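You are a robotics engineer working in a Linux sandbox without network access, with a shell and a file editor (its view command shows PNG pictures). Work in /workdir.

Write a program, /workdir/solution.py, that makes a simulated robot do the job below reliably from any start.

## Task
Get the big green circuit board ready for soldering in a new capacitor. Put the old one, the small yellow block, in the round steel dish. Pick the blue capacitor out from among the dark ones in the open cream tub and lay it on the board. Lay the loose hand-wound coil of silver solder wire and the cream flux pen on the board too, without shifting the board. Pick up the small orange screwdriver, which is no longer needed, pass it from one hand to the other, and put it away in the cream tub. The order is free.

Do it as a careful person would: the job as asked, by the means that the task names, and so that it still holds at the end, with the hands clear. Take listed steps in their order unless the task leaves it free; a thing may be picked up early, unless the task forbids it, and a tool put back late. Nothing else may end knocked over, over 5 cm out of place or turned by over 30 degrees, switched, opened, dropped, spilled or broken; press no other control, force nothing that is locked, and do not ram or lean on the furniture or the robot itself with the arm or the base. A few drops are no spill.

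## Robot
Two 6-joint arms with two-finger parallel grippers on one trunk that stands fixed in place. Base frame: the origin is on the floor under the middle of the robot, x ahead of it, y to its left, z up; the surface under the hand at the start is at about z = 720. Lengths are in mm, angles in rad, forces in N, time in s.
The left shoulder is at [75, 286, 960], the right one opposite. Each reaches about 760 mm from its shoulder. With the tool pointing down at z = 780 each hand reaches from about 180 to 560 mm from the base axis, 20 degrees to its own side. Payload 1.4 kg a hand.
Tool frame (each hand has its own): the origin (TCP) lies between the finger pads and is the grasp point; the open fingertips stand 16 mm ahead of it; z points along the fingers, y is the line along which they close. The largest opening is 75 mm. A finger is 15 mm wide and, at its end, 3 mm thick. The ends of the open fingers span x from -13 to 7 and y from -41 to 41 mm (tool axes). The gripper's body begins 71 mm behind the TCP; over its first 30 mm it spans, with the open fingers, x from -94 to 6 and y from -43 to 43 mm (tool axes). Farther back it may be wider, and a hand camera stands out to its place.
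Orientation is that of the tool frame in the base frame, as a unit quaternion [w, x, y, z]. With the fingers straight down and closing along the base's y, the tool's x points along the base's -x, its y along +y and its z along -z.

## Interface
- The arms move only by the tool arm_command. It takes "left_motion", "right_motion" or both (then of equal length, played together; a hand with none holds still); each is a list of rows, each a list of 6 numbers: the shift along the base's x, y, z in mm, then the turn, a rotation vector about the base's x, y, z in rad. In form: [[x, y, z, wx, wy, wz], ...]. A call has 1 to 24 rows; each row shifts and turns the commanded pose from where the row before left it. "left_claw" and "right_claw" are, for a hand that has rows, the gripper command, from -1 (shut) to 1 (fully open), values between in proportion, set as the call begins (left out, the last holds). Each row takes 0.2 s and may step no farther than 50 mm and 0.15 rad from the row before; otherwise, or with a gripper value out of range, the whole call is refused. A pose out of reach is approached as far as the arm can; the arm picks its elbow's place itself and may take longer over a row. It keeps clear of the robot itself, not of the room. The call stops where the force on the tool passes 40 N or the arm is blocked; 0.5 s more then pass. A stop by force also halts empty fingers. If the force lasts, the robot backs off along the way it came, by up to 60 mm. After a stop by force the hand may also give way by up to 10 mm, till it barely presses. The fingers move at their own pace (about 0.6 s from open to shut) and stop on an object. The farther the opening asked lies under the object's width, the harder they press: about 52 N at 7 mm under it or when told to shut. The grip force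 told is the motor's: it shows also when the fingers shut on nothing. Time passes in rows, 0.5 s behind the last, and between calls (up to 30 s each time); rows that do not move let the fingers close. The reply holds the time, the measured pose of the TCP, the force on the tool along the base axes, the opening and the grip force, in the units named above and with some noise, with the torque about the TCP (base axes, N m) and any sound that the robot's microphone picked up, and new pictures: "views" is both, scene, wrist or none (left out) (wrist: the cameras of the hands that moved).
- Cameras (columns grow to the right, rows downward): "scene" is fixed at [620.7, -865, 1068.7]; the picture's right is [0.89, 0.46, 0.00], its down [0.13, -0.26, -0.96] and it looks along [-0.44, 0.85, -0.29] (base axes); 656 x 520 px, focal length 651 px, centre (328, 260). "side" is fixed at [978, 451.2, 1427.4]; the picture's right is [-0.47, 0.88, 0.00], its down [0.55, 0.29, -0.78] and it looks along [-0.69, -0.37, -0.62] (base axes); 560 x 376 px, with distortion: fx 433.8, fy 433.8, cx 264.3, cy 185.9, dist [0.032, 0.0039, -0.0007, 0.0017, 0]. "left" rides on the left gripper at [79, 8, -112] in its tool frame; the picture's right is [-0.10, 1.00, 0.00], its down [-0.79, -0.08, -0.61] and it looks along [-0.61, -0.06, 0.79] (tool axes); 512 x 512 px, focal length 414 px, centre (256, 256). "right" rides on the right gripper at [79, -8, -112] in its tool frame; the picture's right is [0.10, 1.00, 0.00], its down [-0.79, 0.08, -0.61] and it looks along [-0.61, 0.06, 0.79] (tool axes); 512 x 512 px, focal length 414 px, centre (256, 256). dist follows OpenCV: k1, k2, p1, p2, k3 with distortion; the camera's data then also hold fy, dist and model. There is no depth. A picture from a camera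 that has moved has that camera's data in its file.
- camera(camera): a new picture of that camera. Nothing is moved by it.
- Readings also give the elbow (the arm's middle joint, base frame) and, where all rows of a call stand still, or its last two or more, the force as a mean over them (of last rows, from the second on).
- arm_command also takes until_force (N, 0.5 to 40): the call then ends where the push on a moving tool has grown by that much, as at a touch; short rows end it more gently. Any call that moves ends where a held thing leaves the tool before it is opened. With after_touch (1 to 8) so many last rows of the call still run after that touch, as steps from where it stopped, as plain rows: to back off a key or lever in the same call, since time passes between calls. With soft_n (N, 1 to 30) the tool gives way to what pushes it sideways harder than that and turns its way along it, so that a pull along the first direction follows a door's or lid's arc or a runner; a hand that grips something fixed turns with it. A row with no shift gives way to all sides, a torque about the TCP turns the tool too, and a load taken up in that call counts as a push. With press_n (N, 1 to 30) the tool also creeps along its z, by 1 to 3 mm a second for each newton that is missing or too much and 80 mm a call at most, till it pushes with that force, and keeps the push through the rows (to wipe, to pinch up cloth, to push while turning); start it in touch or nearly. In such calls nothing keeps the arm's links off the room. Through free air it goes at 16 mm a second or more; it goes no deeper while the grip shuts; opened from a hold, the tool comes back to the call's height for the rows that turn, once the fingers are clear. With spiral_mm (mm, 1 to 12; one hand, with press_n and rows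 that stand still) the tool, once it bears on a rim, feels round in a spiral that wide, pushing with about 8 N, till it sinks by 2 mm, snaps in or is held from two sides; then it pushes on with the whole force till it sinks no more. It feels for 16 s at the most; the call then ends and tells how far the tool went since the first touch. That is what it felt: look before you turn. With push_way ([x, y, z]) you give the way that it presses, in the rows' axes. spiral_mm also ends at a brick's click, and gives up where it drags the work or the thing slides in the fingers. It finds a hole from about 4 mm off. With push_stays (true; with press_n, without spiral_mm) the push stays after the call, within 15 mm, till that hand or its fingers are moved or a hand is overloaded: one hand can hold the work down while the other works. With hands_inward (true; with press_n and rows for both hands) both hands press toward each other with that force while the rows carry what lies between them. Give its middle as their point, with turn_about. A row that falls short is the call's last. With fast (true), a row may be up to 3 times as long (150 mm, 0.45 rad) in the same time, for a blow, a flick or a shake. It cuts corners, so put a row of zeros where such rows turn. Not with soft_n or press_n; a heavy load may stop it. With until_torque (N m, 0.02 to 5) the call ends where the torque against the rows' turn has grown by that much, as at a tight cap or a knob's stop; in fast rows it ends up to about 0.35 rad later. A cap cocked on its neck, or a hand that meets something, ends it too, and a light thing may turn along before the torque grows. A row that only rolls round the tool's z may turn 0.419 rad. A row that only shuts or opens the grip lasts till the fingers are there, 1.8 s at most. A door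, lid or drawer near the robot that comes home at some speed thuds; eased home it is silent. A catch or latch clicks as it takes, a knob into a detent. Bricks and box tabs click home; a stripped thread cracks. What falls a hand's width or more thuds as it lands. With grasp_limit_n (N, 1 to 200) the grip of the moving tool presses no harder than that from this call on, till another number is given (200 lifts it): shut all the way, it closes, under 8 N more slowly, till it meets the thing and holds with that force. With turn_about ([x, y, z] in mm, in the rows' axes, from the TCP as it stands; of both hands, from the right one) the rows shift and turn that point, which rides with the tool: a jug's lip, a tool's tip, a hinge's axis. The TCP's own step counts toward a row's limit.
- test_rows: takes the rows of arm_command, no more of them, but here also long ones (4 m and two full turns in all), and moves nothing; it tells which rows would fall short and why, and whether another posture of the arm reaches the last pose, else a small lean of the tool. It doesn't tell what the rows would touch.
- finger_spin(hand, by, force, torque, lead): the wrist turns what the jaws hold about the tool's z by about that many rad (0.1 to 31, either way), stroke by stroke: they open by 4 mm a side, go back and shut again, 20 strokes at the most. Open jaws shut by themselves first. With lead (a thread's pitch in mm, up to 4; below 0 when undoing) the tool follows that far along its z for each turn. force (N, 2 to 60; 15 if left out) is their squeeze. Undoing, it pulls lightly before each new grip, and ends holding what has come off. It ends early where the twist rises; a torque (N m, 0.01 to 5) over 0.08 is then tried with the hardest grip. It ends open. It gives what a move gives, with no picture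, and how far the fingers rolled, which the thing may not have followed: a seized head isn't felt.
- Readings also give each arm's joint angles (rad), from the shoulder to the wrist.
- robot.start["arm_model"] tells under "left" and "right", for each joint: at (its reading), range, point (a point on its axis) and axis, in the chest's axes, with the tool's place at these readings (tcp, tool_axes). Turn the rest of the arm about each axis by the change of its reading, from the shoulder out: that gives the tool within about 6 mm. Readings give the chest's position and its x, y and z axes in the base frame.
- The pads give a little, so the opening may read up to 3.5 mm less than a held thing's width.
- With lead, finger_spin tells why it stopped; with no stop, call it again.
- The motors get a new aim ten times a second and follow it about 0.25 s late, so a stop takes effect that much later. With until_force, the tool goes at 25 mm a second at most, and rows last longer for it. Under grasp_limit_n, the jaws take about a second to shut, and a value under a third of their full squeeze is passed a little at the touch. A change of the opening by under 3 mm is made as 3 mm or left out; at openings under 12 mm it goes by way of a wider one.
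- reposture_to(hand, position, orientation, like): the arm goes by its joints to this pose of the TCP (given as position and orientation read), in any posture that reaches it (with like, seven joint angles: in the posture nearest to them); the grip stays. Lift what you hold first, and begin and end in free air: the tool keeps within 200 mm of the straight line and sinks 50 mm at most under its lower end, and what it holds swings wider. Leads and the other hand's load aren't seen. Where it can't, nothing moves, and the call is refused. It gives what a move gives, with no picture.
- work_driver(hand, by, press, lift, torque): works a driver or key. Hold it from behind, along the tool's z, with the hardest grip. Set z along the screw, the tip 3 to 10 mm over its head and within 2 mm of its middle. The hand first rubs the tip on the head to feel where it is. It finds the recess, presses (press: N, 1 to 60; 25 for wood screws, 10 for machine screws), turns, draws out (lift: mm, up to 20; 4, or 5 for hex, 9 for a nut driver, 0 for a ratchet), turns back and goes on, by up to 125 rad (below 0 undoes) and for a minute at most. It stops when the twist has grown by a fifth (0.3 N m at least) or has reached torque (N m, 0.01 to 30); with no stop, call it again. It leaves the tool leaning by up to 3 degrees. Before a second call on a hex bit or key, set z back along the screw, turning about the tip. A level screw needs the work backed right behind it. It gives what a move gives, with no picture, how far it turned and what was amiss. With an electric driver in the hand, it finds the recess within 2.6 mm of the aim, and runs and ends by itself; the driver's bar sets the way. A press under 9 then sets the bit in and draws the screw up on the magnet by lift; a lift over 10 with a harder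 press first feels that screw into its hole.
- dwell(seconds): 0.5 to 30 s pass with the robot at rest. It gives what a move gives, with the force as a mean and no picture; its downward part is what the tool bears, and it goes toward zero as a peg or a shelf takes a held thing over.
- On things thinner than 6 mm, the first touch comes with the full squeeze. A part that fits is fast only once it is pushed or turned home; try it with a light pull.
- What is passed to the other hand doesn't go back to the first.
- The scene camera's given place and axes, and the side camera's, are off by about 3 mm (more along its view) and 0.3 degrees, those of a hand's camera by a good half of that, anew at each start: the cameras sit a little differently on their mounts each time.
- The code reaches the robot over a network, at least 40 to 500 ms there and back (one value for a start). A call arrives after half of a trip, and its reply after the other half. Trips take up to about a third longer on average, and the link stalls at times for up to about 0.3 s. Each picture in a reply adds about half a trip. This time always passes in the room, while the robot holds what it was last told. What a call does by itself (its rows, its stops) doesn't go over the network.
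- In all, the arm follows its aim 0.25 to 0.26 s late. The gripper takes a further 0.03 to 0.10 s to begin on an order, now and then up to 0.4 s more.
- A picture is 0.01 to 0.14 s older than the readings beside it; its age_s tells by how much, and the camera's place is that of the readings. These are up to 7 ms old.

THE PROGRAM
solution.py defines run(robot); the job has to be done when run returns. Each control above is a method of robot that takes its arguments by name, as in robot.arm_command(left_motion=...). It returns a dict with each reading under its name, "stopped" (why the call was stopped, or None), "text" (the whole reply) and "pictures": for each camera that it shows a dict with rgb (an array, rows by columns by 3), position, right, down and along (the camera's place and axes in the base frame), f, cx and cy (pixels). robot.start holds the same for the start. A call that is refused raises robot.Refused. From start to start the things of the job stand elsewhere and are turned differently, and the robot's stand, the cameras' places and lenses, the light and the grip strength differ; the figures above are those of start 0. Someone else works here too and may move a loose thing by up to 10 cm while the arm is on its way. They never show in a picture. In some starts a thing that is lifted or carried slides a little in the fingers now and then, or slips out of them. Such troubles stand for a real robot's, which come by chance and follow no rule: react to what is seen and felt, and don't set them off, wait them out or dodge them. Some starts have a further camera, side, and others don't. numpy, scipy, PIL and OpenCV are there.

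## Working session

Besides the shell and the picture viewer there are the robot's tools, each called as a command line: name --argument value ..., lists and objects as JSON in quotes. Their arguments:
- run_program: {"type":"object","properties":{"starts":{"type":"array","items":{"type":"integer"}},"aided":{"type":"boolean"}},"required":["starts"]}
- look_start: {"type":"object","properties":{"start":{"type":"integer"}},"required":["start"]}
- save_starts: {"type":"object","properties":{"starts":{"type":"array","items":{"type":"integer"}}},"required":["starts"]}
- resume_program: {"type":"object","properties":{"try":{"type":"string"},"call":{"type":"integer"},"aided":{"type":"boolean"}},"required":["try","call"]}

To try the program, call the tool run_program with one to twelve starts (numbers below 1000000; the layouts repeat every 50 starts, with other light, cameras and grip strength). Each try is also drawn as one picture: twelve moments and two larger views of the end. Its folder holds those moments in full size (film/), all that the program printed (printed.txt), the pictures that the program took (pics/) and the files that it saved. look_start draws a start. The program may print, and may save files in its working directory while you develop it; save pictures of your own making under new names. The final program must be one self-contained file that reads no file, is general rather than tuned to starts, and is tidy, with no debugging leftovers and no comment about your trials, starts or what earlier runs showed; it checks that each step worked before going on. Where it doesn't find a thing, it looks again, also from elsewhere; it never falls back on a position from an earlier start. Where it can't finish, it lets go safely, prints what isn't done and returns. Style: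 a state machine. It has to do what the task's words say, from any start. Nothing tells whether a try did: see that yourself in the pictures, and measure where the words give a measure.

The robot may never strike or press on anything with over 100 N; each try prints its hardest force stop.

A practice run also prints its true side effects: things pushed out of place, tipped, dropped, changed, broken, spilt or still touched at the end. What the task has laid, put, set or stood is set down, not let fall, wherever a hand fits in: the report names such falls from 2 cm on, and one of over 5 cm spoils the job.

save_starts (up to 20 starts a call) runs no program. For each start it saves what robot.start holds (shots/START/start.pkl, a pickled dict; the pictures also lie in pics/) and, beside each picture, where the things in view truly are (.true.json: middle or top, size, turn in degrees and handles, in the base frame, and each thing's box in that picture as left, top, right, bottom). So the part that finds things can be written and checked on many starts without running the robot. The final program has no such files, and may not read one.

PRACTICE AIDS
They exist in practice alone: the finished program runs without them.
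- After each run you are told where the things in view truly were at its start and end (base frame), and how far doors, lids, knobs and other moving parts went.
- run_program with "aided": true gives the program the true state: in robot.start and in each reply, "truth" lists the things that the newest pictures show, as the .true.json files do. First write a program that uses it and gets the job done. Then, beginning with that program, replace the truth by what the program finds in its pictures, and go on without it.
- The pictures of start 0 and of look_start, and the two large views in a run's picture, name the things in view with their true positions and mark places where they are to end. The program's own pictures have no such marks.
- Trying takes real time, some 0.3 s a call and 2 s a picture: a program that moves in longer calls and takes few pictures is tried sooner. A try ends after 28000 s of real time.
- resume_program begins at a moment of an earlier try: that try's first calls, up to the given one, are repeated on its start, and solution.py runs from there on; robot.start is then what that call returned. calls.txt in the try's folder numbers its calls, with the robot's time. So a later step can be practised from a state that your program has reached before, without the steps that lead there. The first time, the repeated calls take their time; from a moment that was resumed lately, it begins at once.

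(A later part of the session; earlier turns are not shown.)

View /workdir/dev/a.png

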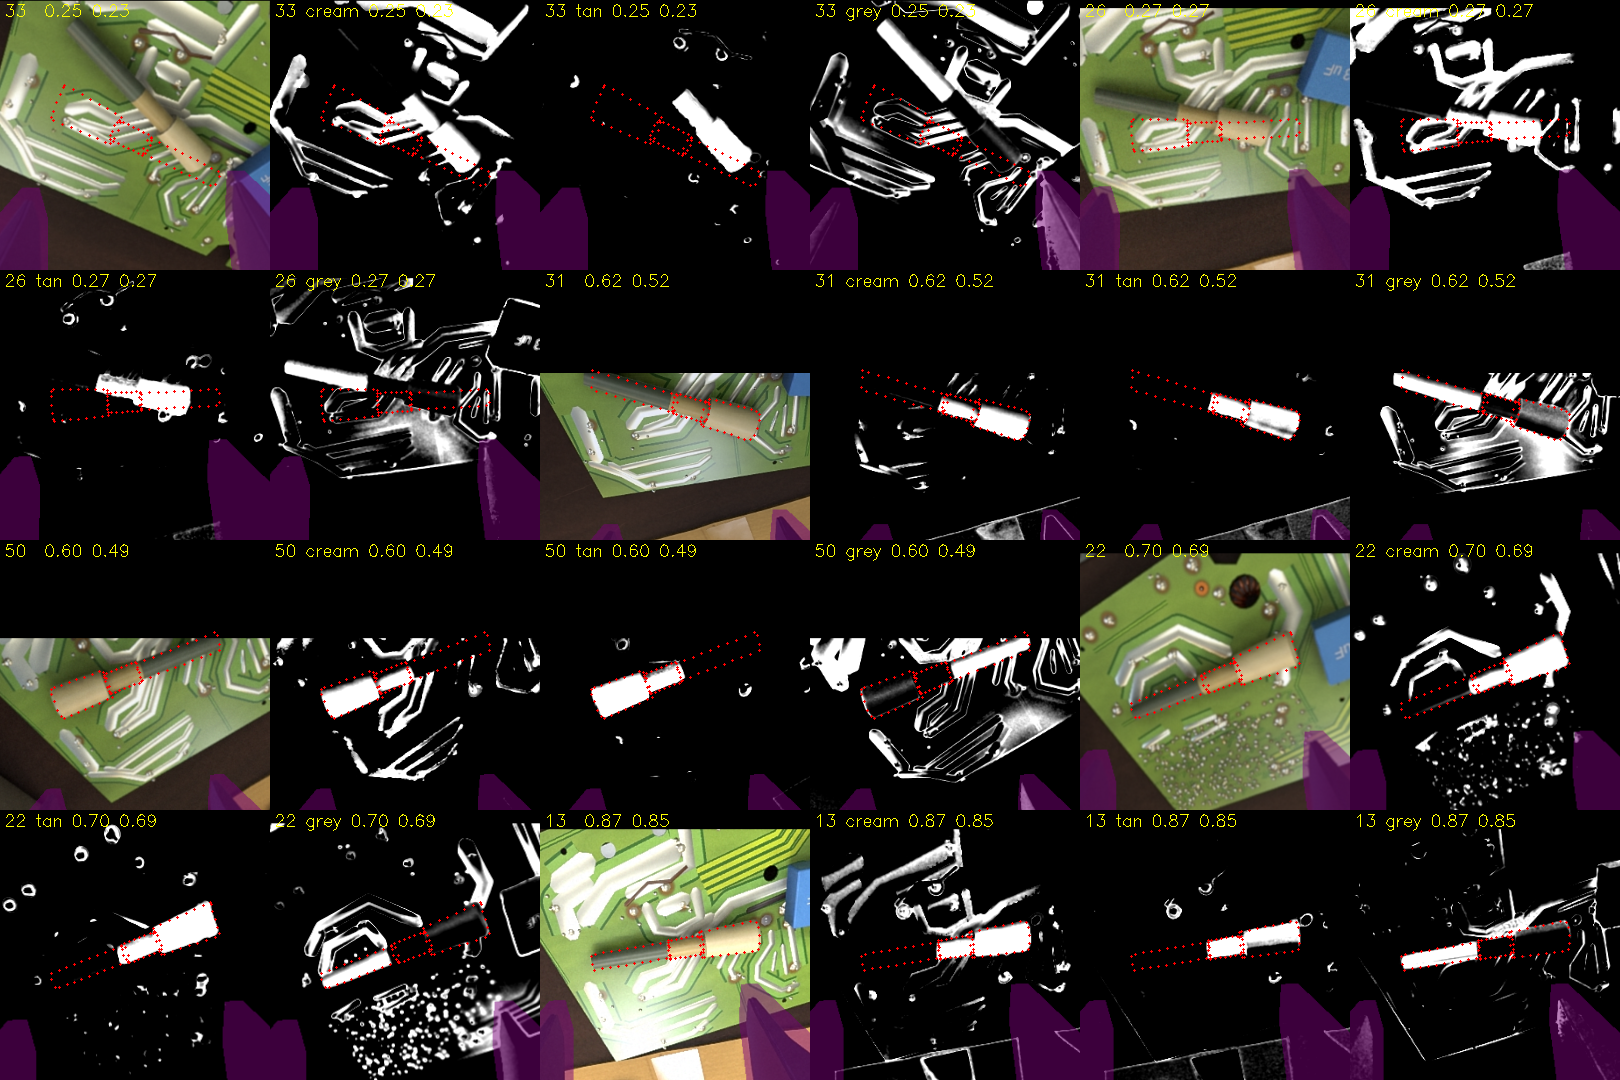

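run_program --starts '[13,58,24,26,60,61,64,65,66,67]' --aided true

```text
start 13: the program ran to its end; ended at 422 s after 210 calls; force stops 0; side effects: none; picture: runs/014_start13/film.png
truly, at the start (base frame, mm): yellow film capacitor middle [357.0, -259.0, 727.0], turned -141.0 degrees; steel dish middle [501.0, -238.0, 744.0], turned 64.0 degrees; blue film capacitor middle [307.0, -154.0, 752.0], turned 129.0 degrees; green circuit board middle [324.0, 355.0, 731.0], turned -175.0 degrees; hand coil of solder middle [482.0, 334.0, 728.0], turned -86.0 degrees; flux pen middle [248.0, -304.0, 728.0], turned -34.0 degrees; orange screwdriver middle [330.0, -420.0, 726.0], turned -122.0 degrees; open parts tub middle [278.0, -122.0, 755.0], turned 89.0 degrees; black eight microfarad capacitor middle [318.0, -148.0, 733.0], turned 89.0 degrees; brown four microfarad capacitor middle [227.0, -157.0, 755.0], turned 161.0 degrees; black point-three microfarad capacitor middle [277.0, -153.0, 732.0], turned 91.0 degrees; black one microfarad capacitor middle [229.0, -107.0, 752.0], turned 171.0 degrees; black one-point-five microfarad capacitor middle [298.0, -84.0, 730.0], turned 179.0 degrees; brown five microfarad capacitor middle [230.0, -148.0, 734.0], turned 169.0 degrees; black wire offcut middle [473.0, -214.0, 726.0]; black two microfarad capacitor middle [226.0, -104.0, 733.0], turned 174.0 degrees
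truly, at the end (base frame, mm): yellow film capacitor middle [504.0, -238.0, 735.0], turned -178.0 degrees; steel dish middle [501.0, -238.0, 744.0], turned 64.0 degrees; blue film capacitor middle [318.0, 373.0, 755.0], turned -79.0 degrees; green circuit board middle [324.0, 355.0, 731.0], turned -175.0 degrees; hand coil of solder middle [337.0, 438.0, 744.0], turned -32.0 degrees; flux pen middle [331.0, 274.0, 761.0], turned 83.0 degrees; orange screwdriver middle [280.0, -104.0, 729.0], turned 158.0 degrees; open parts tub middle [278.0, -122.0, 755.0], turned 89.0 degrees; forty-seven ohm resistor middle [500.0, 543.0, 725.0], turned -82.0 degrees; rusty flat file middle [565.0, -394.0, 726.0], turned 164.0 degrees; board brush middle [559.0, 615.0, 728.0], turned 2.0 degrees; red screwdriver middle [663.0, -368.0, 736.0], turned -6.0 degrees; brown four microfarad capacitor middle [227.0, -157.0, 755.0], turned 161.0 degrees; grey cable hank middle [598.0, 364.0, 749.0], turned -73.0 degrees; grey wire coil middle [602.0, 338.0, 775.0], turned -63.0 degrees; black eight microfarad capacitor middle [319.0, -162.0, 733.0], turned 89.0 degrees
truly, parts that move: long-nose pliers handle turns from 0 (shut) to 32 (open) degrees: -0 at the start, -0 to -0 on the way, -0 at the end; solder pump button slides from 0 (shut) to 3 (open) mm: -0 at the start, -0 to -0 on the way, -0 at the end; wire strippers handle turns from 0 (shut) to 32 (open) degrees: -0 at the start, -0 to -0 on the way, -0 at the end; crocodile clip jaw turns from 0 (shut) to 24 (open) degrees: -0 at the start, -0 to -0 on the way, -0 at the end
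0 []

start 58: the program ran to its end; ended at 399 s after 213 calls; force stops 0; side effects: none; picture: runs/014_start58/film.png
truly, at the start (base frame, mm): yellow film capacitor middle [425.0, -160.0, 727.0], turned 83.0 degrees; steel dish middle [509.0, -136.0, 744.0], turned -23.0 degrees; blue film capacitor middle [266.0, -22.0, 752.0], turned -71.0 degrees; green circuit board middle [302.0, 402.0, 731.0], turned -6.0 degrees; hand coil of solder middle [488.0, 383.0, 728.0], turned -54.0 degrees; flux pen middle [239.0, -225.0, 728.0], turned -155.0 degrees; orange screwdriver middle [275.0, -311.0, 726.0], turned -175.0 degrees; open parts tub middle [283.0, -62.0, 755.0], turned -111.0 degrees; black one microfarad capacitor middle [324.0, -93.0, 752.0], turned -29.0 degrees; brown four microfarad capacitor middle [343.0, -46.0, 755.0], turned -39.0 degrees; black two microfarad capacitor middle [326.0, -97.0, 733.0], turned -26.0 degrees; brown five microfarad capacitor middle [337.0, -54.0, 734.0], turned -31.0 degrees; black one-point-five microfarad capacitor middle [251.0, -91.0, 730.0], turned -21.0 degrees; black point-three microfarad capacitor middle [295.0, -34.0, 732.0], turned -109.0 degrees; black eight microfarad capacitor middle [254.0, -24.0, 733.0], turned -111.0 degrees; black wire offcut middle [473.0, -164.0, 726.0]
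truly, at the end (base frame, mm): yellow film capacitor middle [511.0, -134.0, 735.0], turned 90.0 degrees; steel dish middle [509.0, -136.0, 744.0], turned -23.0 degrees; blue film capacitor middle [299.0, 414.0, 757.0], turned 77.0 degrees; green circuit board middle [302.0, 402.0, 731.0], turned -6.0 degrees; hand coil of solder middle [333.0, 500.0, 759.0], turned 17.0 degrees; flux pen middle [285.0, 304.0, 747.0], turned 65.0 degrees; orange screwdriver middle [233.0, -46.0, 729.0], turned 69.0 degrees; open parts tub middle [283.0, -62.0, 755.0], turned -111.0 degrees; forty-seven ohm resistor middle [500.0, 593.0, 725.0], turned -82.0 degrees; copper wire coil middle [596.0, 436.0, 775.0], turned -72.0 degrees; rusty flat file middle [565.0, -344.0, 726.0], turned 164.0 degrees; grey wire coil middle [602.0, 388.0, 775.0], turned -63.0 degrees; grey cable hank middle [598.0, 414.0, 749.0], turned -73.0 degrees; grey wire offcut middle [616.0, -451.0, 725.0]; board brush middle [559.0, 665.0, 728.0], turned 2.0 degrees; red screwdriver middle [663.0, -318.0, 736.0], turned -6.0 degrees
truly, parts that move: long-nose pliers handle turns from 0 (shut) to 32 (open) degrees: -0 at the start, -0 to -0 on the way, -0 at the end; wire strippers handle turns from 0 (shut) to 32 (open) degrees: -0 at the start, -0 to -0 on the way, -0 at the end; solder pump button slides from 0 (shut) to 3 (open) mm: -0 at the start, -0 to -0 on the way, -0 at the end
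1 ['screwdriver: it has shifted']

start 24: the program ran to its end; ended at 398 s after 196 calls; force stops 0; side effects: none; picture: runs/014_start24/film.png
truly, at the start (base frame, mm): yellow film capacitor middle [481.0, -309.0, 727.0], turned -95.0 degrees; steel dish middle [614.0, -204.0, 747.0], turned -77.0 degrees; blue film capacitor middle [310.0, -168.0, 752.0], turned 38.0 degrees; green circuit board middle [417.0, 176.0, 731.0], turned 11.0 degrees; hand coil of solder middle [605.0, 308.0, 728.0], turned -92.0 degrees; flux pen middle [339.0, -345.0, 728.0], turned 173.0 degrees; orange screwdriver middle [528.0, -339.0, 726.0], turned 84.0 degrees; open parts tub middle [343.0, -139.0, 755.0], turned -3.0 degrees; brown four microfarad capacitor middle [309.0, -88.0, 755.0], turned 70.0 degrees; black one microfarad capacitor middle [359.0, -90.0, 752.0], turned 80.0 degrees; brown five microfarad capacitor middle [318.0, -91.0, 734.0], turned 78.0 degrees; black two microfarad capacitor middle [362.0, -87.0, 733.0], turned 83.0 degrees; black point-three microfarad capacitor middle [312.0, -137.0, 732.0], turned 0.0 degrees; black eight microfarad capacitor middle [316.0, -179.0, 733.0], turned -2.0 degrees; black one-point-five microfarad capacitor middle [381.0, -160.0, 730.0], turned 88.0 degrees; red test probe middle [580.0, -26.0, 731.0], turned -74.0 degrees
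truly, at the end (base frame, mm): yellow film capacitor middle [614.0, -206.0, 737.0], turned -89.0 degrees; steel dish middle [614.0, -204.0, 747.0], turned -77.0 degrees; blue film capacitor middle [409.0, 193.0, 757.0], turned 99.0 degrees; green circuit board middle [417.0, 176.0, 731.0], turned 11.0 degrees; hand coil of solder middle [374.0, 265.0, 757.0], turned -175.0 degrees; flux pen middle [401.0, 79.0, 747.0], turned -83.0 degrees; orange screwdriver middle [363.0, -130.0, 739.0], turned 60.0 degrees; open parts tub middle [343.0, -139.0, 755.0], turned -3.0 degrees; black eight microfarad capacitor middle [320.0, -187.0, 733.0], turned -2.0 degrees; forty-seven ohm resistor middle [600.0, 493.0, 725.0], turned -82.0 degrees; black one-point-five microfarad capacitor middle [381.0, -160.0, 730.0], turned 88.0 degrees; black point-three microfarad capacitor middle [312.0, -137.0, 732.0], turned 0.0 degrees; black wire offcut middle [573.0, -264.0, 726.0]; green nine-volt battery middle [670.0, 498.0, 728.0], turned -100.0 degrees; board brush middle [659.0, 565.0, 728.0], turned 2.0 degrees; rusty flat file middle [665.0, -444.0, 726.0], turned 164.0 degrees
truly, parts that move: long-nose pliers handle turns from 0 (shut) to 32 (open) degrees: -0 at the start, -0 to -0 on the way, -0 at the end; solder pump button slides from 0 (shut) to 3 (open) mm: -0 at the start, -0 to -0 on the way, -0 at the end; solder pump plunger slides from 0 (shut) to 32 (open) mm: -0 at the start, -0 to -0 on the way, -0 at the end; crocodile clip jaw turns from 0 (shut) to 24 (open) degrees: -0 at the start, -0 to -0 on the way, -0 at the end
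0 []

start 26: the program ran to its end; ended at 390 s after 207 calls; force stops 0; side effects: none; picture: runs/014_start26/film.png
truly, at the start (base frame, mm): yellow film capacitor middle [477.0, -305.0, 727.0], turned 29.0 degrees; steel dish middle [566.0, -190.0, 744.0], turned 78.0 degrees; blue film capacitor middle [271.0, -137.0, 752.0], turned 46.0 degrees; green circuit board middle [330.0, 310.0, 731.0], turned 167.0 degrees; hand coil of solder middle [553.0, 333.0, 728.0], turned -99.0 degrees; flux pen middle [298.0, -274.0, 728.0], turned 149.0 degrees; orange screwdriver middle [340.0, -410.0, 726.0], turned -161.0 degrees; open parts tub middle [299.0, -104.0, 755.0], turned 5.0 degrees; brown four microfarad capacitor middle [258.0, -58.0, 755.0], turned 78.0 degrees; black one microfarad capacitor middle [308.0, -54.0, 752.0], turned 88.0 degrees; black two microfarad capacitor middle [311.0, -50.0, 733.0], turned 91.0 degrees; brown five microfarad capacitor middle [267.0, -60.0, 734.0], turned 86.0 degrees; black point-three microfarad capacitor middle [268.0, -106.0, 732.0], turned 8.0 degrees; black one-point-five microfarad capacitor middle [339.0, -120.0, 730.0], turned 96.0 degrees; black eight microfarad capacitor middle [278.0, -147.0, 733.0], turned 6.0 degrees; red test probe middle [530.0, 24.0, 731.0], turned -74.0 degrees
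truly, at the end (base frame, mm): yellow film capacitor middle [565.0, -192.0, 735.0], turned 42.0 degrees; steel dish middle [566.0, -190.0, 744.0], turned 78.0 degrees; blue film capacitor middle [333.0, 327.0, 755.0], turned -125.0 degrees; green circuit board middle [330.0, 310.0, 731.0], turned 167.0 degrees; hand coil of solder middle [330.0, 387.0, 746.0], turned -155.0 degrees; flux pen middle [307.0, 228.0, 761.0], turned -123.0 degrees; orange screwdriver middle [321.0, -98.0, 740.0], turned 82.0 degrees; open parts tub middle [299.0, -104.0, 755.0], turned 5.0 degrees; forty-seven ohm resistor middle [550.0, 543.0, 725.0], turned -82.0 degrees; green nine-volt battery middle [620.0, 548.0, 728.0], turned -100.0 degrees; rusty flat file middle [615.0, -394.0, 726.0], turned 164.0 degrees; board brush middle [609.0, 615.0, 728.0], turned 2.0 degrees; copper wire coil middle [646.0, 386.0, 775.0], turned -72.0 degrees; black eight microfarad capacitor middle [269.0, -142.0, 733.0], turned 6.0 degrees; red screwdriver middle [713.0, -368.0, 736.0], turned -6.0 degrees; grey cable hank middle [648.0, 364.0, 749.0], turned -73.0 degrees
truly, parts that move: long-nose pliers handle turns from 0 (shut) to 32 (open) degrees: -0 at the start, -0 to -0 on the way, -0 at the end; wire strippers handle turns from 0 (shut) to 32 (open) degrees: -0 at the start, -0 to -0 on the way, -0 at the end; crocodile clip jaw turns from 0 (shut) to 24 (open) degrees: -0 at the start, -0 to -0 on the way, -0 at the end; solder pump button slides from 0 (shut) to 3 (open) mm: -0 at the start, -0 to -0 on the way, -0 at the end
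0 []

start 60: the program ran to its end; ended at 454 s after 254 calls; force stops 0; side effects: orange screwdriver was let fall 2 cm into its place; picture: runs/014_start60/film.png
truly, at the start (base frame, mm): yellow film capacitor middle [424.0, -195.0, 727.0], turned 115.0 degrees; steel dish middle [546.0, -166.0, 744.0], turned 29.0 degrees; blue film capacitor middle [332.0, 43.0, 752.0], turned -41.0 degrees; green circuit board middle [378.0, 324.0, 731.0], turned -172.0 degrees; hand coil of solder middle [541.0, 397.0, 728.0], turned -75.0 degrees; flux pen middle [378.0, -303.0, 728.0], turned 150.0 degrees; orange screwdriver middle [357.0, -380.0, 726.0], turned 175.0 degrees; open parts tub middle [366.0, 16.0, 755.0], turned -82.0 degrees; brown four microfarad capacitor middle [410.0, 59.0, 755.0], turned -9.0 degrees; black eight microfarad capacitor middle [322.0, 35.0, 733.0], turned -81.0 degrees; black point-three microfarad capacitor middle [362.0, 46.0, 732.0], turned -79.0 degrees; brown five microfarad capacitor middle [409.0, 50.0, 734.0], turned -1.0 degrees; black one microfarad capacitor middle [417.0, 10.0, 752.0], turned 1.0 degrees; black one-point-five microfarad capacitor middle [353.0, -25.0, 730.0], turned 9.0 degrees; black two microfarad capacitor middle [421.0, 7.0, 733.0], turned 4.0 degrees; red test probe middle [530.0, 74.0, 731.0], turned -74.0 degrees
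truly, at the end (base frame, mm): yellow film capacitor middle [550.0, -164.0, 735.0], turned -155.0 degrees; steel dish middle [546.0, -166.0, 744.0], turned 29.0 degrees; blue film capacitor middle [375.0, 345.0, 756.0], turned 99.0 degrees; green circuit board middle [378.0, 324.0, 731.0], turned -172.0 degrees; hand coil of solder middle [371.0, 394.0, 746.0], turned -78.0 degrees; flux pen middle [383.0, 230.0, 762.0], turned -111.0 degrees; orange screwdriver middle [383.0, -46.0, 729.0], turned 11.0 degrees; open parts tub middle [366.0, 16.0, 755.0], turned -82.0 degrees; forty-seven ohm resistor middle [550.0, 593.0, 725.0], turned -82.0 degrees; copper wire coil middle [651.0, 435.0, 775.0], turned -73.0 degrees; green nine-volt battery middle [620.0, 598.0, 728.0], turned -100.0 degrees; rusty flat file middle [615.0, -344.0, 726.0], turned 164.0 degrees; grey wire coil middle [656.0, 388.0, 775.0], turned -64.0 degrees; grey cable hank middle [653.0, 413.0, 749.0], turned -74.0 degrees; board brush middle [609.0, 665.0, 728.0], turned 2.0 degrees; red screwdriver middle [713.0, -318.0, 736.0], turned -6.0 degrees
truly, parts that move: crocodile clip jaw turns from 0 (shut) to 24 (open) degrees: -0 at the start, -0 to -0 on the way, -0 at the end; solder pump button slides from 0 (shut) to 3 (open) mm: -0 at the start, -0 to -0 on the way, -0 at the end; long-nose pliers handle turns from 0 (shut) to 32 (open) degrees: -0 at the start, -0 to -0 on the way, -0 at the end; wire strippers handle turns from 0 (shut) to 32 (open) degrees: -0 at the start, -0 to -0 on the way, -0 at the end
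3 ['yellow capacitor: it is no longer where it was', 'coil of solder: the fingers did not close on it', 'flux pen: it has shifted']

start 61: the program ran to its end; ended at 352 s after 191 calls; force stops 0; side effects: none; picture: runs/014_start61/film.png
truly, at the start (base frame, mm): yellow film capacitor middle [470.0, -221.0, 727.0], turned -143.0 degrees; steel dish middle [614.0, -104.0, 747.0], turned -77.0 degrees; blue film capacitor middle [435.0, -58.0, 752.0], turned 126.0 degrees; green circuit board middle [399.0, 329.0, 731.0], turned 18.0 degrees; hand coil of solder middle [574.0, 377.0, 728.0], turned 90.0 degrees; flux pen middle [352.0, -287.0, 728.0], turned -152.0 degrees; orange screwdriver middle [489.0, -378.0, 726.0], turned -69.0 degrees; open parts tub middle [407.0, -24.0, 755.0], turned 85.0 degrees; black one microfarad capacitor middle [359.0, -7.0, 752.0], turned 168.0 degrees; black two microfarad capacitor middle [356.0, -3.0, 733.0], turned 171.0 degrees; brown four microfarad capacitor middle [355.0, -56.0, 755.0], turned 158.0 degrees; black one-point-five microfarad capacitor middle [429.0, 13.0, 730.0], turned 176.0 degrees; brown five microfarad capacitor middle [358.0, -48.0, 734.0], turned 166.0 degrees; black point-three microfarad capacitor middle [404.0, -55.0, 732.0], turned 88.0 degrees; black eight microfarad capacitor middle [446.0, -52.0, 733.0], turned 86.0 degrees; red test probe middle [580.0, 74.0, 731.0], turned -74.0 degrees
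truly, at the end (base frame, mm): yellow film capacitor middle [612.0, -105.0, 737.0], turned -152.0 degrees; steel dish middle [614.0, -104.0, 747.0], turned -77.0 degrees; blue film capacitor middle [390.0, 340.0, 757.0], turned 98.0 degrees; green circuit board middle [399.0, 329.0, 731.0], turned 18.0 degrees; hand coil of solder middle [344.0, 406.0, 757.0], turned -173.0 degrees; flux pen middle [397.0, 232.0, 747.0], turned -81.0 degrees; orange screwdriver middle [415.0, 34.0, 729.0], turned -1.0 degrees; open parts tub middle [407.0, -24.0, 755.0], turned 85.0 degrees; forty-seven ohm resistor middle [600.0, 593.0, 725.0], turned -82.0 degrees; copper wire coil middle [696.0, 436.0, 775.0], turned -72.0 degrees; rusty flat file middle [665.0, -344.0, 726.0], turned 164.0 degrees
truly, parts that move: solder pump button slides from 0 (shut) to 3 (open) mm: -0 at the start, -0 to -0 on the way, -0 at the end; long-nose pliers handle turns from 0 (shut) to 32 (open) degrees: -0 at the start, -0 to -0 on the way, -0 at the end
0 []

start 64: the program ran to its end; ended at 376 s after 194 calls; force stops 1, the hardest at 40 N; side effects: none; picture: runs/014_start64/film.png
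truly, at the start (base frame, mm): yellow film capacitor middle [458.0, -226.0, 727.0], turned 25.0 degrees; steel dish middle [614.0, -204.0, 747.0], turned -77.0 degrees; blue film capacitor middle [427.0, -111.0, 752.0], turned 140.0 degrees; green circuit board middle [433.0, 234.0, 731.0], turned -3.0 degrees; hand coil of solder middle [577.0, 255.0, 728.0], turned 104.0 degrees; flux pen middle [318.0, -322.0, 728.0], turned -94.0 degrees; orange screwdriver middle [476.0, -417.0, 726.0], turned -16.0 degrees; open parts tub middle [392.0, -85.0, 755.0], turned 99.0 degrees; brown four microfarad capacitor middle [349.0, -129.0, 755.0], turned 172.0 degrees; brown five microfarad capacitor middle [350.0, -120.0, 734.0], turned 180.0 degrees; black one microfarad capacitor middle [341.0, -80.0, 752.0], turned -178.0 degrees; black point-three microfarad capacitor middle [396.0, -116.0, 732.0], turned 102.0 degrees; black two microfarad capacitor middle [337.0, -77.0, 733.0], turned -175.0 degrees; black eight microfarad capacitor middle [436.0, -103.0, 733.0], turned 100.0 degrees; black one-point-five microfarad capacitor middle [405.0, -44.0, 730.0], turned -170.0 degrees; black wire offcut middle [573.0, -264.0, 726.0]
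truly, at the end (base frame, mm): yellow film capacitor middle [611.0, -204.0, 737.0], turned 36.0 degrees; steel dish middle [614.0, -204.0, 747.0], turned -78.0 degrees; blue film capacitor middle [430.0, 238.0, 756.0], turned -102.0 degrees; green circuit board middle [433.0, 234.0, 731.0], turned -3.0 degrees; hand coil of solder middle [413.0, 317.0, 756.0], turned -175.0 degrees; flux pen middle [410.0, 137.0, 747.0], turned 78.0 degrees; orange screwdriver middle [449.0, -67.0, 729.0], turned -70.0 degrees; open parts tub middle [392.0, -84.0, 755.0], turned 100.0 degrees; forty-seven ohm resistor middle [600.0, 493.0, 725.0], turned -82.0 degrees; brown four microfarad capacitor middle [349.0, -128.0, 755.0], turned 172.0 degrees; black wire offcut middle [573.0, -264.0, 726.0]; green nine-volt battery middle [670.0, 498.0, 728.0], turned -100.0 degrees; rusty flat file middle [665.0, -444.0, 726.0], turned 164.0 degrees; board brush middle [659.0, 565.0, 728.0], turned 2.0 degrees; brown five microfarad capacitor middle [350.0, -119.0, 734.0], turned -180.0 degrees; red screwdriver middle [763.0, -418.0, 736.0], turned -6.0 degrees
truly, parts that move: solder pump button slides from 0 (shut) to 3 (open) mm: -0 at the start, -0 to -0 on the way, -0 at the end; long-nose pliers handle turns from 0 (shut) to 32 (open) degrees: -0 at the start, -0 to -0 on the way, -0 at the end; solder pump plunger slides from 0 (shut) to 32 (open) mm: -0 at the start, -0 to -0 on the way, -0 at the end
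0 []

start 65: the program ran to its end; ended at 397 s after 216 calls; force stops 0; side effects: none; picture: runs/014_start65/film.png
truly, at the start (base frame, mm): yellow film capacitor middle [393.0, -168.0, 727.0], turned -85.0 degrees; steel dish middle [551.0, -160.0, 744.0], turned 13.0 degrees; blue film capacitor middle [356.0, -35.0, 752.0], turned 39.0 degrees; green circuit board middle [365.0, 337.0, 731.0], turned -169.0 degrees; hand coil of solder middle [543.0, 342.0, 728.0], turned -68.0 degrees; flux pen middle [280.0, -228.0, 728.0], turned 70.0 degrees; orange screwdriver middle [449.0, -299.0, 726.0], turned 79.0 degrees; open parts tub middle [388.0, -6.0, 755.0], turned -2.0 degrees; brown four microfarad capacitor middle [353.0, 45.0, 755.0], turned 71.0 degrees; brown five microfarad capacitor middle [362.0, 42.0, 734.0], turned 79.0 degrees; black one microfarad capacitor middle [403.0, 43.0, 752.0], turned 81.0 degrees; black eight microfarad capacitor middle [362.0, -46.0, 733.0], turned -1.0 degrees; black point-three microfarad capacitor middle [357.0, -5.0, 732.0], turned 1.0 degrees; black two microfarad capacitor middle [407.0, 46.0, 733.0], turned 84.0 degrees; black one-point-five microfarad capacitor middle [426.0, -26.0, 730.0], turned 89.0 degrees; black wire offcut middle [523.0, -164.0, 726.0]
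truly, at the end (base frame, mm): yellow film capacitor middle [547.0, -155.0, 735.0], turned -146.0 degrees; steel dish middle [551.0, -160.0, 744.0], turned 13.0 degrees; blue film capacitor middle [361.0, 355.0, 755.0], turned -99.0 degrees; green circuit board middle [365.0, 337.0, 731.0], turned -169.0 degrees; hand coil of solder middle [341.0, 408.0, 746.0], turned -111.0 degrees; flux pen middle [381.0, 251.0, 761.0], turned -102.0 degrees; orange screwdriver middle [408.0, -5.0, 739.0], turned 73.0 degrees; open parts tub middle [388.0, -6.0, 755.0], turned -2.0 degrees; forty-seven ohm resistor middle [550.0, 593.0, 725.0], turned -82.0 degrees; copper wire coil middle [646.0, 436.0, 775.0], turned -72.0 degrees; green nine-volt battery middle [620.0, 598.0, 728.0], turned -100.0 degrees; grey wire coil middle [652.0, 388.0, 775.0], turned -63.0 degrees; rusty flat file middle [615.0, -344.0, 726.0], turned 164.0 degrees; grey cable hank middle [648.0, 414.0, 749.0], turned -73.0 degrees; board brush middle [609.0, 665.0, 728.0], turned 2.0 degrees; red screwdriver middle [713.0, -318.0, 736.0], turned -6.0 degrees
truly, parts that move: solder pump button slides from 0 (shut) to 3 (open) mm: -0 at the start, -0 to -0 on the way, -0 at the end; long-nose pliers handle turns from 0 (shut) to 32 (open) degrees: -0 at the start, -0 to -0 on the way, -0 at the end; wire strippers handle turns from 0 (shut) to 32 (open) degrees: -0 at the start, -0 to -0 on the way, -0 at the end
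1 ['screwdriver: it has slipped from the fingers']

start 66: the program ran to its end; ended at 389 s after 195 calls; force stops 0; side effects: none; picture: runs/014_start66/film.png
truly, at the start (base frame, mm): yellow film capacitor middle [441.0, -225.0, 727.0], turned -99.0 degrees; steel dish middle [564.0, -154.0, 747.0], turned -77.0 degrees; blue film capacitor middle [339.0, -63.0, 752.0], turned 36.0 degrees; green circuit board middle [325.0, 354.0, 731.0], turned -180.0 degrees; hand coil of solder middle [533.0, 320.0, 728.0], turned 71.0 degrees; flux pen middle [367.0, -224.0, 728.0], turned -117.0 degrees; orange screwdriver middle [341.0, -376.0, 726.0], turned -44.0 degrees; open parts tub middle [373.0, -35.0, 755.0], turned -5.0 degrees; brown four microfarad capacitor middle [341.0, 17.0, 755.0], turned 68.0 degrees; black one microfarad capacitor middle [390.0, 13.0, 752.0], turned 78.0 degrees; brown five microfarad capacitor middle [350.0, 14.0, 734.0], turned 76.0 degrees; black two microfarad capacitor middle [394.0, 16.0, 733.0], turned 81.0 degrees; black point-three microfarad capacitor middle [342.0, -32.0, 732.0], turned -2.0 degrees; black eight microfarad capacitor middle [345.0, -74.0, 733.0], turned -4.0 degrees; black one-point-five microfarad capacitor middle [410.0, -57.0, 730.0], turned 86.0 degrees; red test probe middle [530.0, 24.0, 731.0], turned -74.0 degrees
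truly, at the end (base frame, mm): yellow film capacitor middle [563.0, -155.0, 737.0], turned -105.0 degrees; steel dish middle [564.0, -154.0, 747.0], turned -77.0 degrees; blue film capacitor middle [326.0, 379.0, 754.0], turned -104.0 degrees; green circuit board middle [325.0, 354.0, 731.0], turned -180.0 degrees; hand coil of solder middle [348.0, 464.0, 742.0], turned 32.0 degrees; flux pen middle [311.0, 273.0, 761.0], turned -106.0 degrees; orange screwdriver middle [395.0, -32.0, 729.0], turned 68.0 degrees; open parts tub middle [373.0, -35.0, 755.0], turned -5.0 degrees; forty-seven ohm resistor middle [550.0, 543.0, 725.0], turned -82.0 degrees; green nine-volt battery middle [620.0, 548.0, 728.0], turned -100.0 degrees; rusty flat file middle [615.0, -394.0, 726.0], turned 164.0 degrees; board brush middle [609.0, 615.0, 728.0], turned 2.0 degrees; copper wire coil middle [646.0, 386.0, 775.0], turned -72.0 degrees; red screwdriver middle [713.0, -368.0, 736.0], turned -6.0 degrees; grey cable hank middle [648.0, 364.0, 749.0], turned -73.0 degrees; grey wire coil middle [652.0, 338.0, 775.0], turned -63.0 degrees
truly, parts that move: solder pump button slides from 0 (shut) to 3 (open) mm: -0 at the start, -0 to -0 on the way, -0 at the end; long-nose pliers handle turns from 0 (shut) to 32 (open) degrees: -0 at the start, -0 to -0 on the way, -0 at the end
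0 []

start 67: the program ran to its end; ended at 370 s after 195 calls; force stops 0; side effects: none; picture: runs/014_start67/film.png
truly, at the start (base frame, mm): yellow film capacitor middle [402.0, -254.0, 727.0], turned -88.0 degrees; steel dish middle [573.0, -232.0, 744.0], turned 4.0 degrees; blue film capacitor middle [363.0, -137.0, 752.0], turned 136.0 degrees; green circuit board middle [316.0, 248.0, 731.0], turned -4.0 degrees; hand coil of solder middle [543.0, 276.0, 728.0], turned -87.0 degrees; flux pen middle [275.0, -312.0, 728.0], turned -103.0 degrees; orange screwdriver middle [428.0, -382.0, 726.0], turned 83.0 degrees; open parts tub middle [330.0, -109.0, 755.0], turned 95.0 degrees; brown four microfarad capacitor middle [284.0, -150.0, 755.0], turned 168.0 degrees; black one microfarad capacitor middle [280.0, -100.0, 752.0], turned 178.0 degrees; brown five microfarad capacitor middle [285.0, -141.0, 734.0], turned 176.0 degrees; black point-three microfarad capacitor middle [332.0, -140.0, 732.0], turned 98.0 degrees; black eight microfarad capacitor middle [373.0, -130.0, 733.0], turned 96.0 degrees; black one-point-five microfarad capacitor middle [346.0, -69.0, 730.0], turned -174.0 degrees; black two microfarad capacitor middle [276.0, -97.0, 733.0], turned -179.0 degrees; black wire offcut middle [523.0, -264.0, 726.0]
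truly, at the end (base frame, mm): yellow film capacitor middle [570.0, -233.0, 735.0], turned -135.0 degrees; steel dish middle [573.0, -232.0, 744.0], turned 4.0 degrees; blue film capacitor middle [310.0, 251.0, 756.0], turned 91.0 degrees; green circuit board middle [316.0, 248.0, 731.0], turned -4.0 degrees; hand coil of solder middle [346.0, 333.0, 758.0], turned -12.0 degrees; flux pen middle [316.0, 167.0, 749.0], turned -134.0 degrees; orange screwdriver middle [326.0, -90.0, 739.0], turned 176.0 degrees; open parts tub middle [330.0, -109.0, 755.0], turned 95.0 degrees; forty-seven ohm resistor middle [550.0, 493.0, 725.0], turned -82.0 degrees; green nine-volt battery middle [620.0, 498.0, 728.0], turned -100.0 degrees; board brush middle [609.0, 565.0, 728.0], turned 2.0 degrees; rusty flat file middle [615.0, -444.0, 726.0], turned 164.0 degrees; brown four microfarad capacitor middle [284.0, -150.0, 755.0], turned 168.0 degrees; black wire offcut middle [523.0, -264.0, 726.0]; red screwdriver middle [713.0, -418.0, 736.0], turned -6.0 degrees; brown five microfarad capacitor middle [285.0, -141.0, 734.0], turned 176.0 degrees
truly, parts that move: long-nose pliers handle turns from 0 (shut) to 32 (open) degrees: -0 at the start, -0 to -0 on the way, -0 at the end; solder pump button slides from 0 (shut) to 3 (open) mm: -0 at the start, -0 to -0 on the way, -0 at the end
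0 []
```

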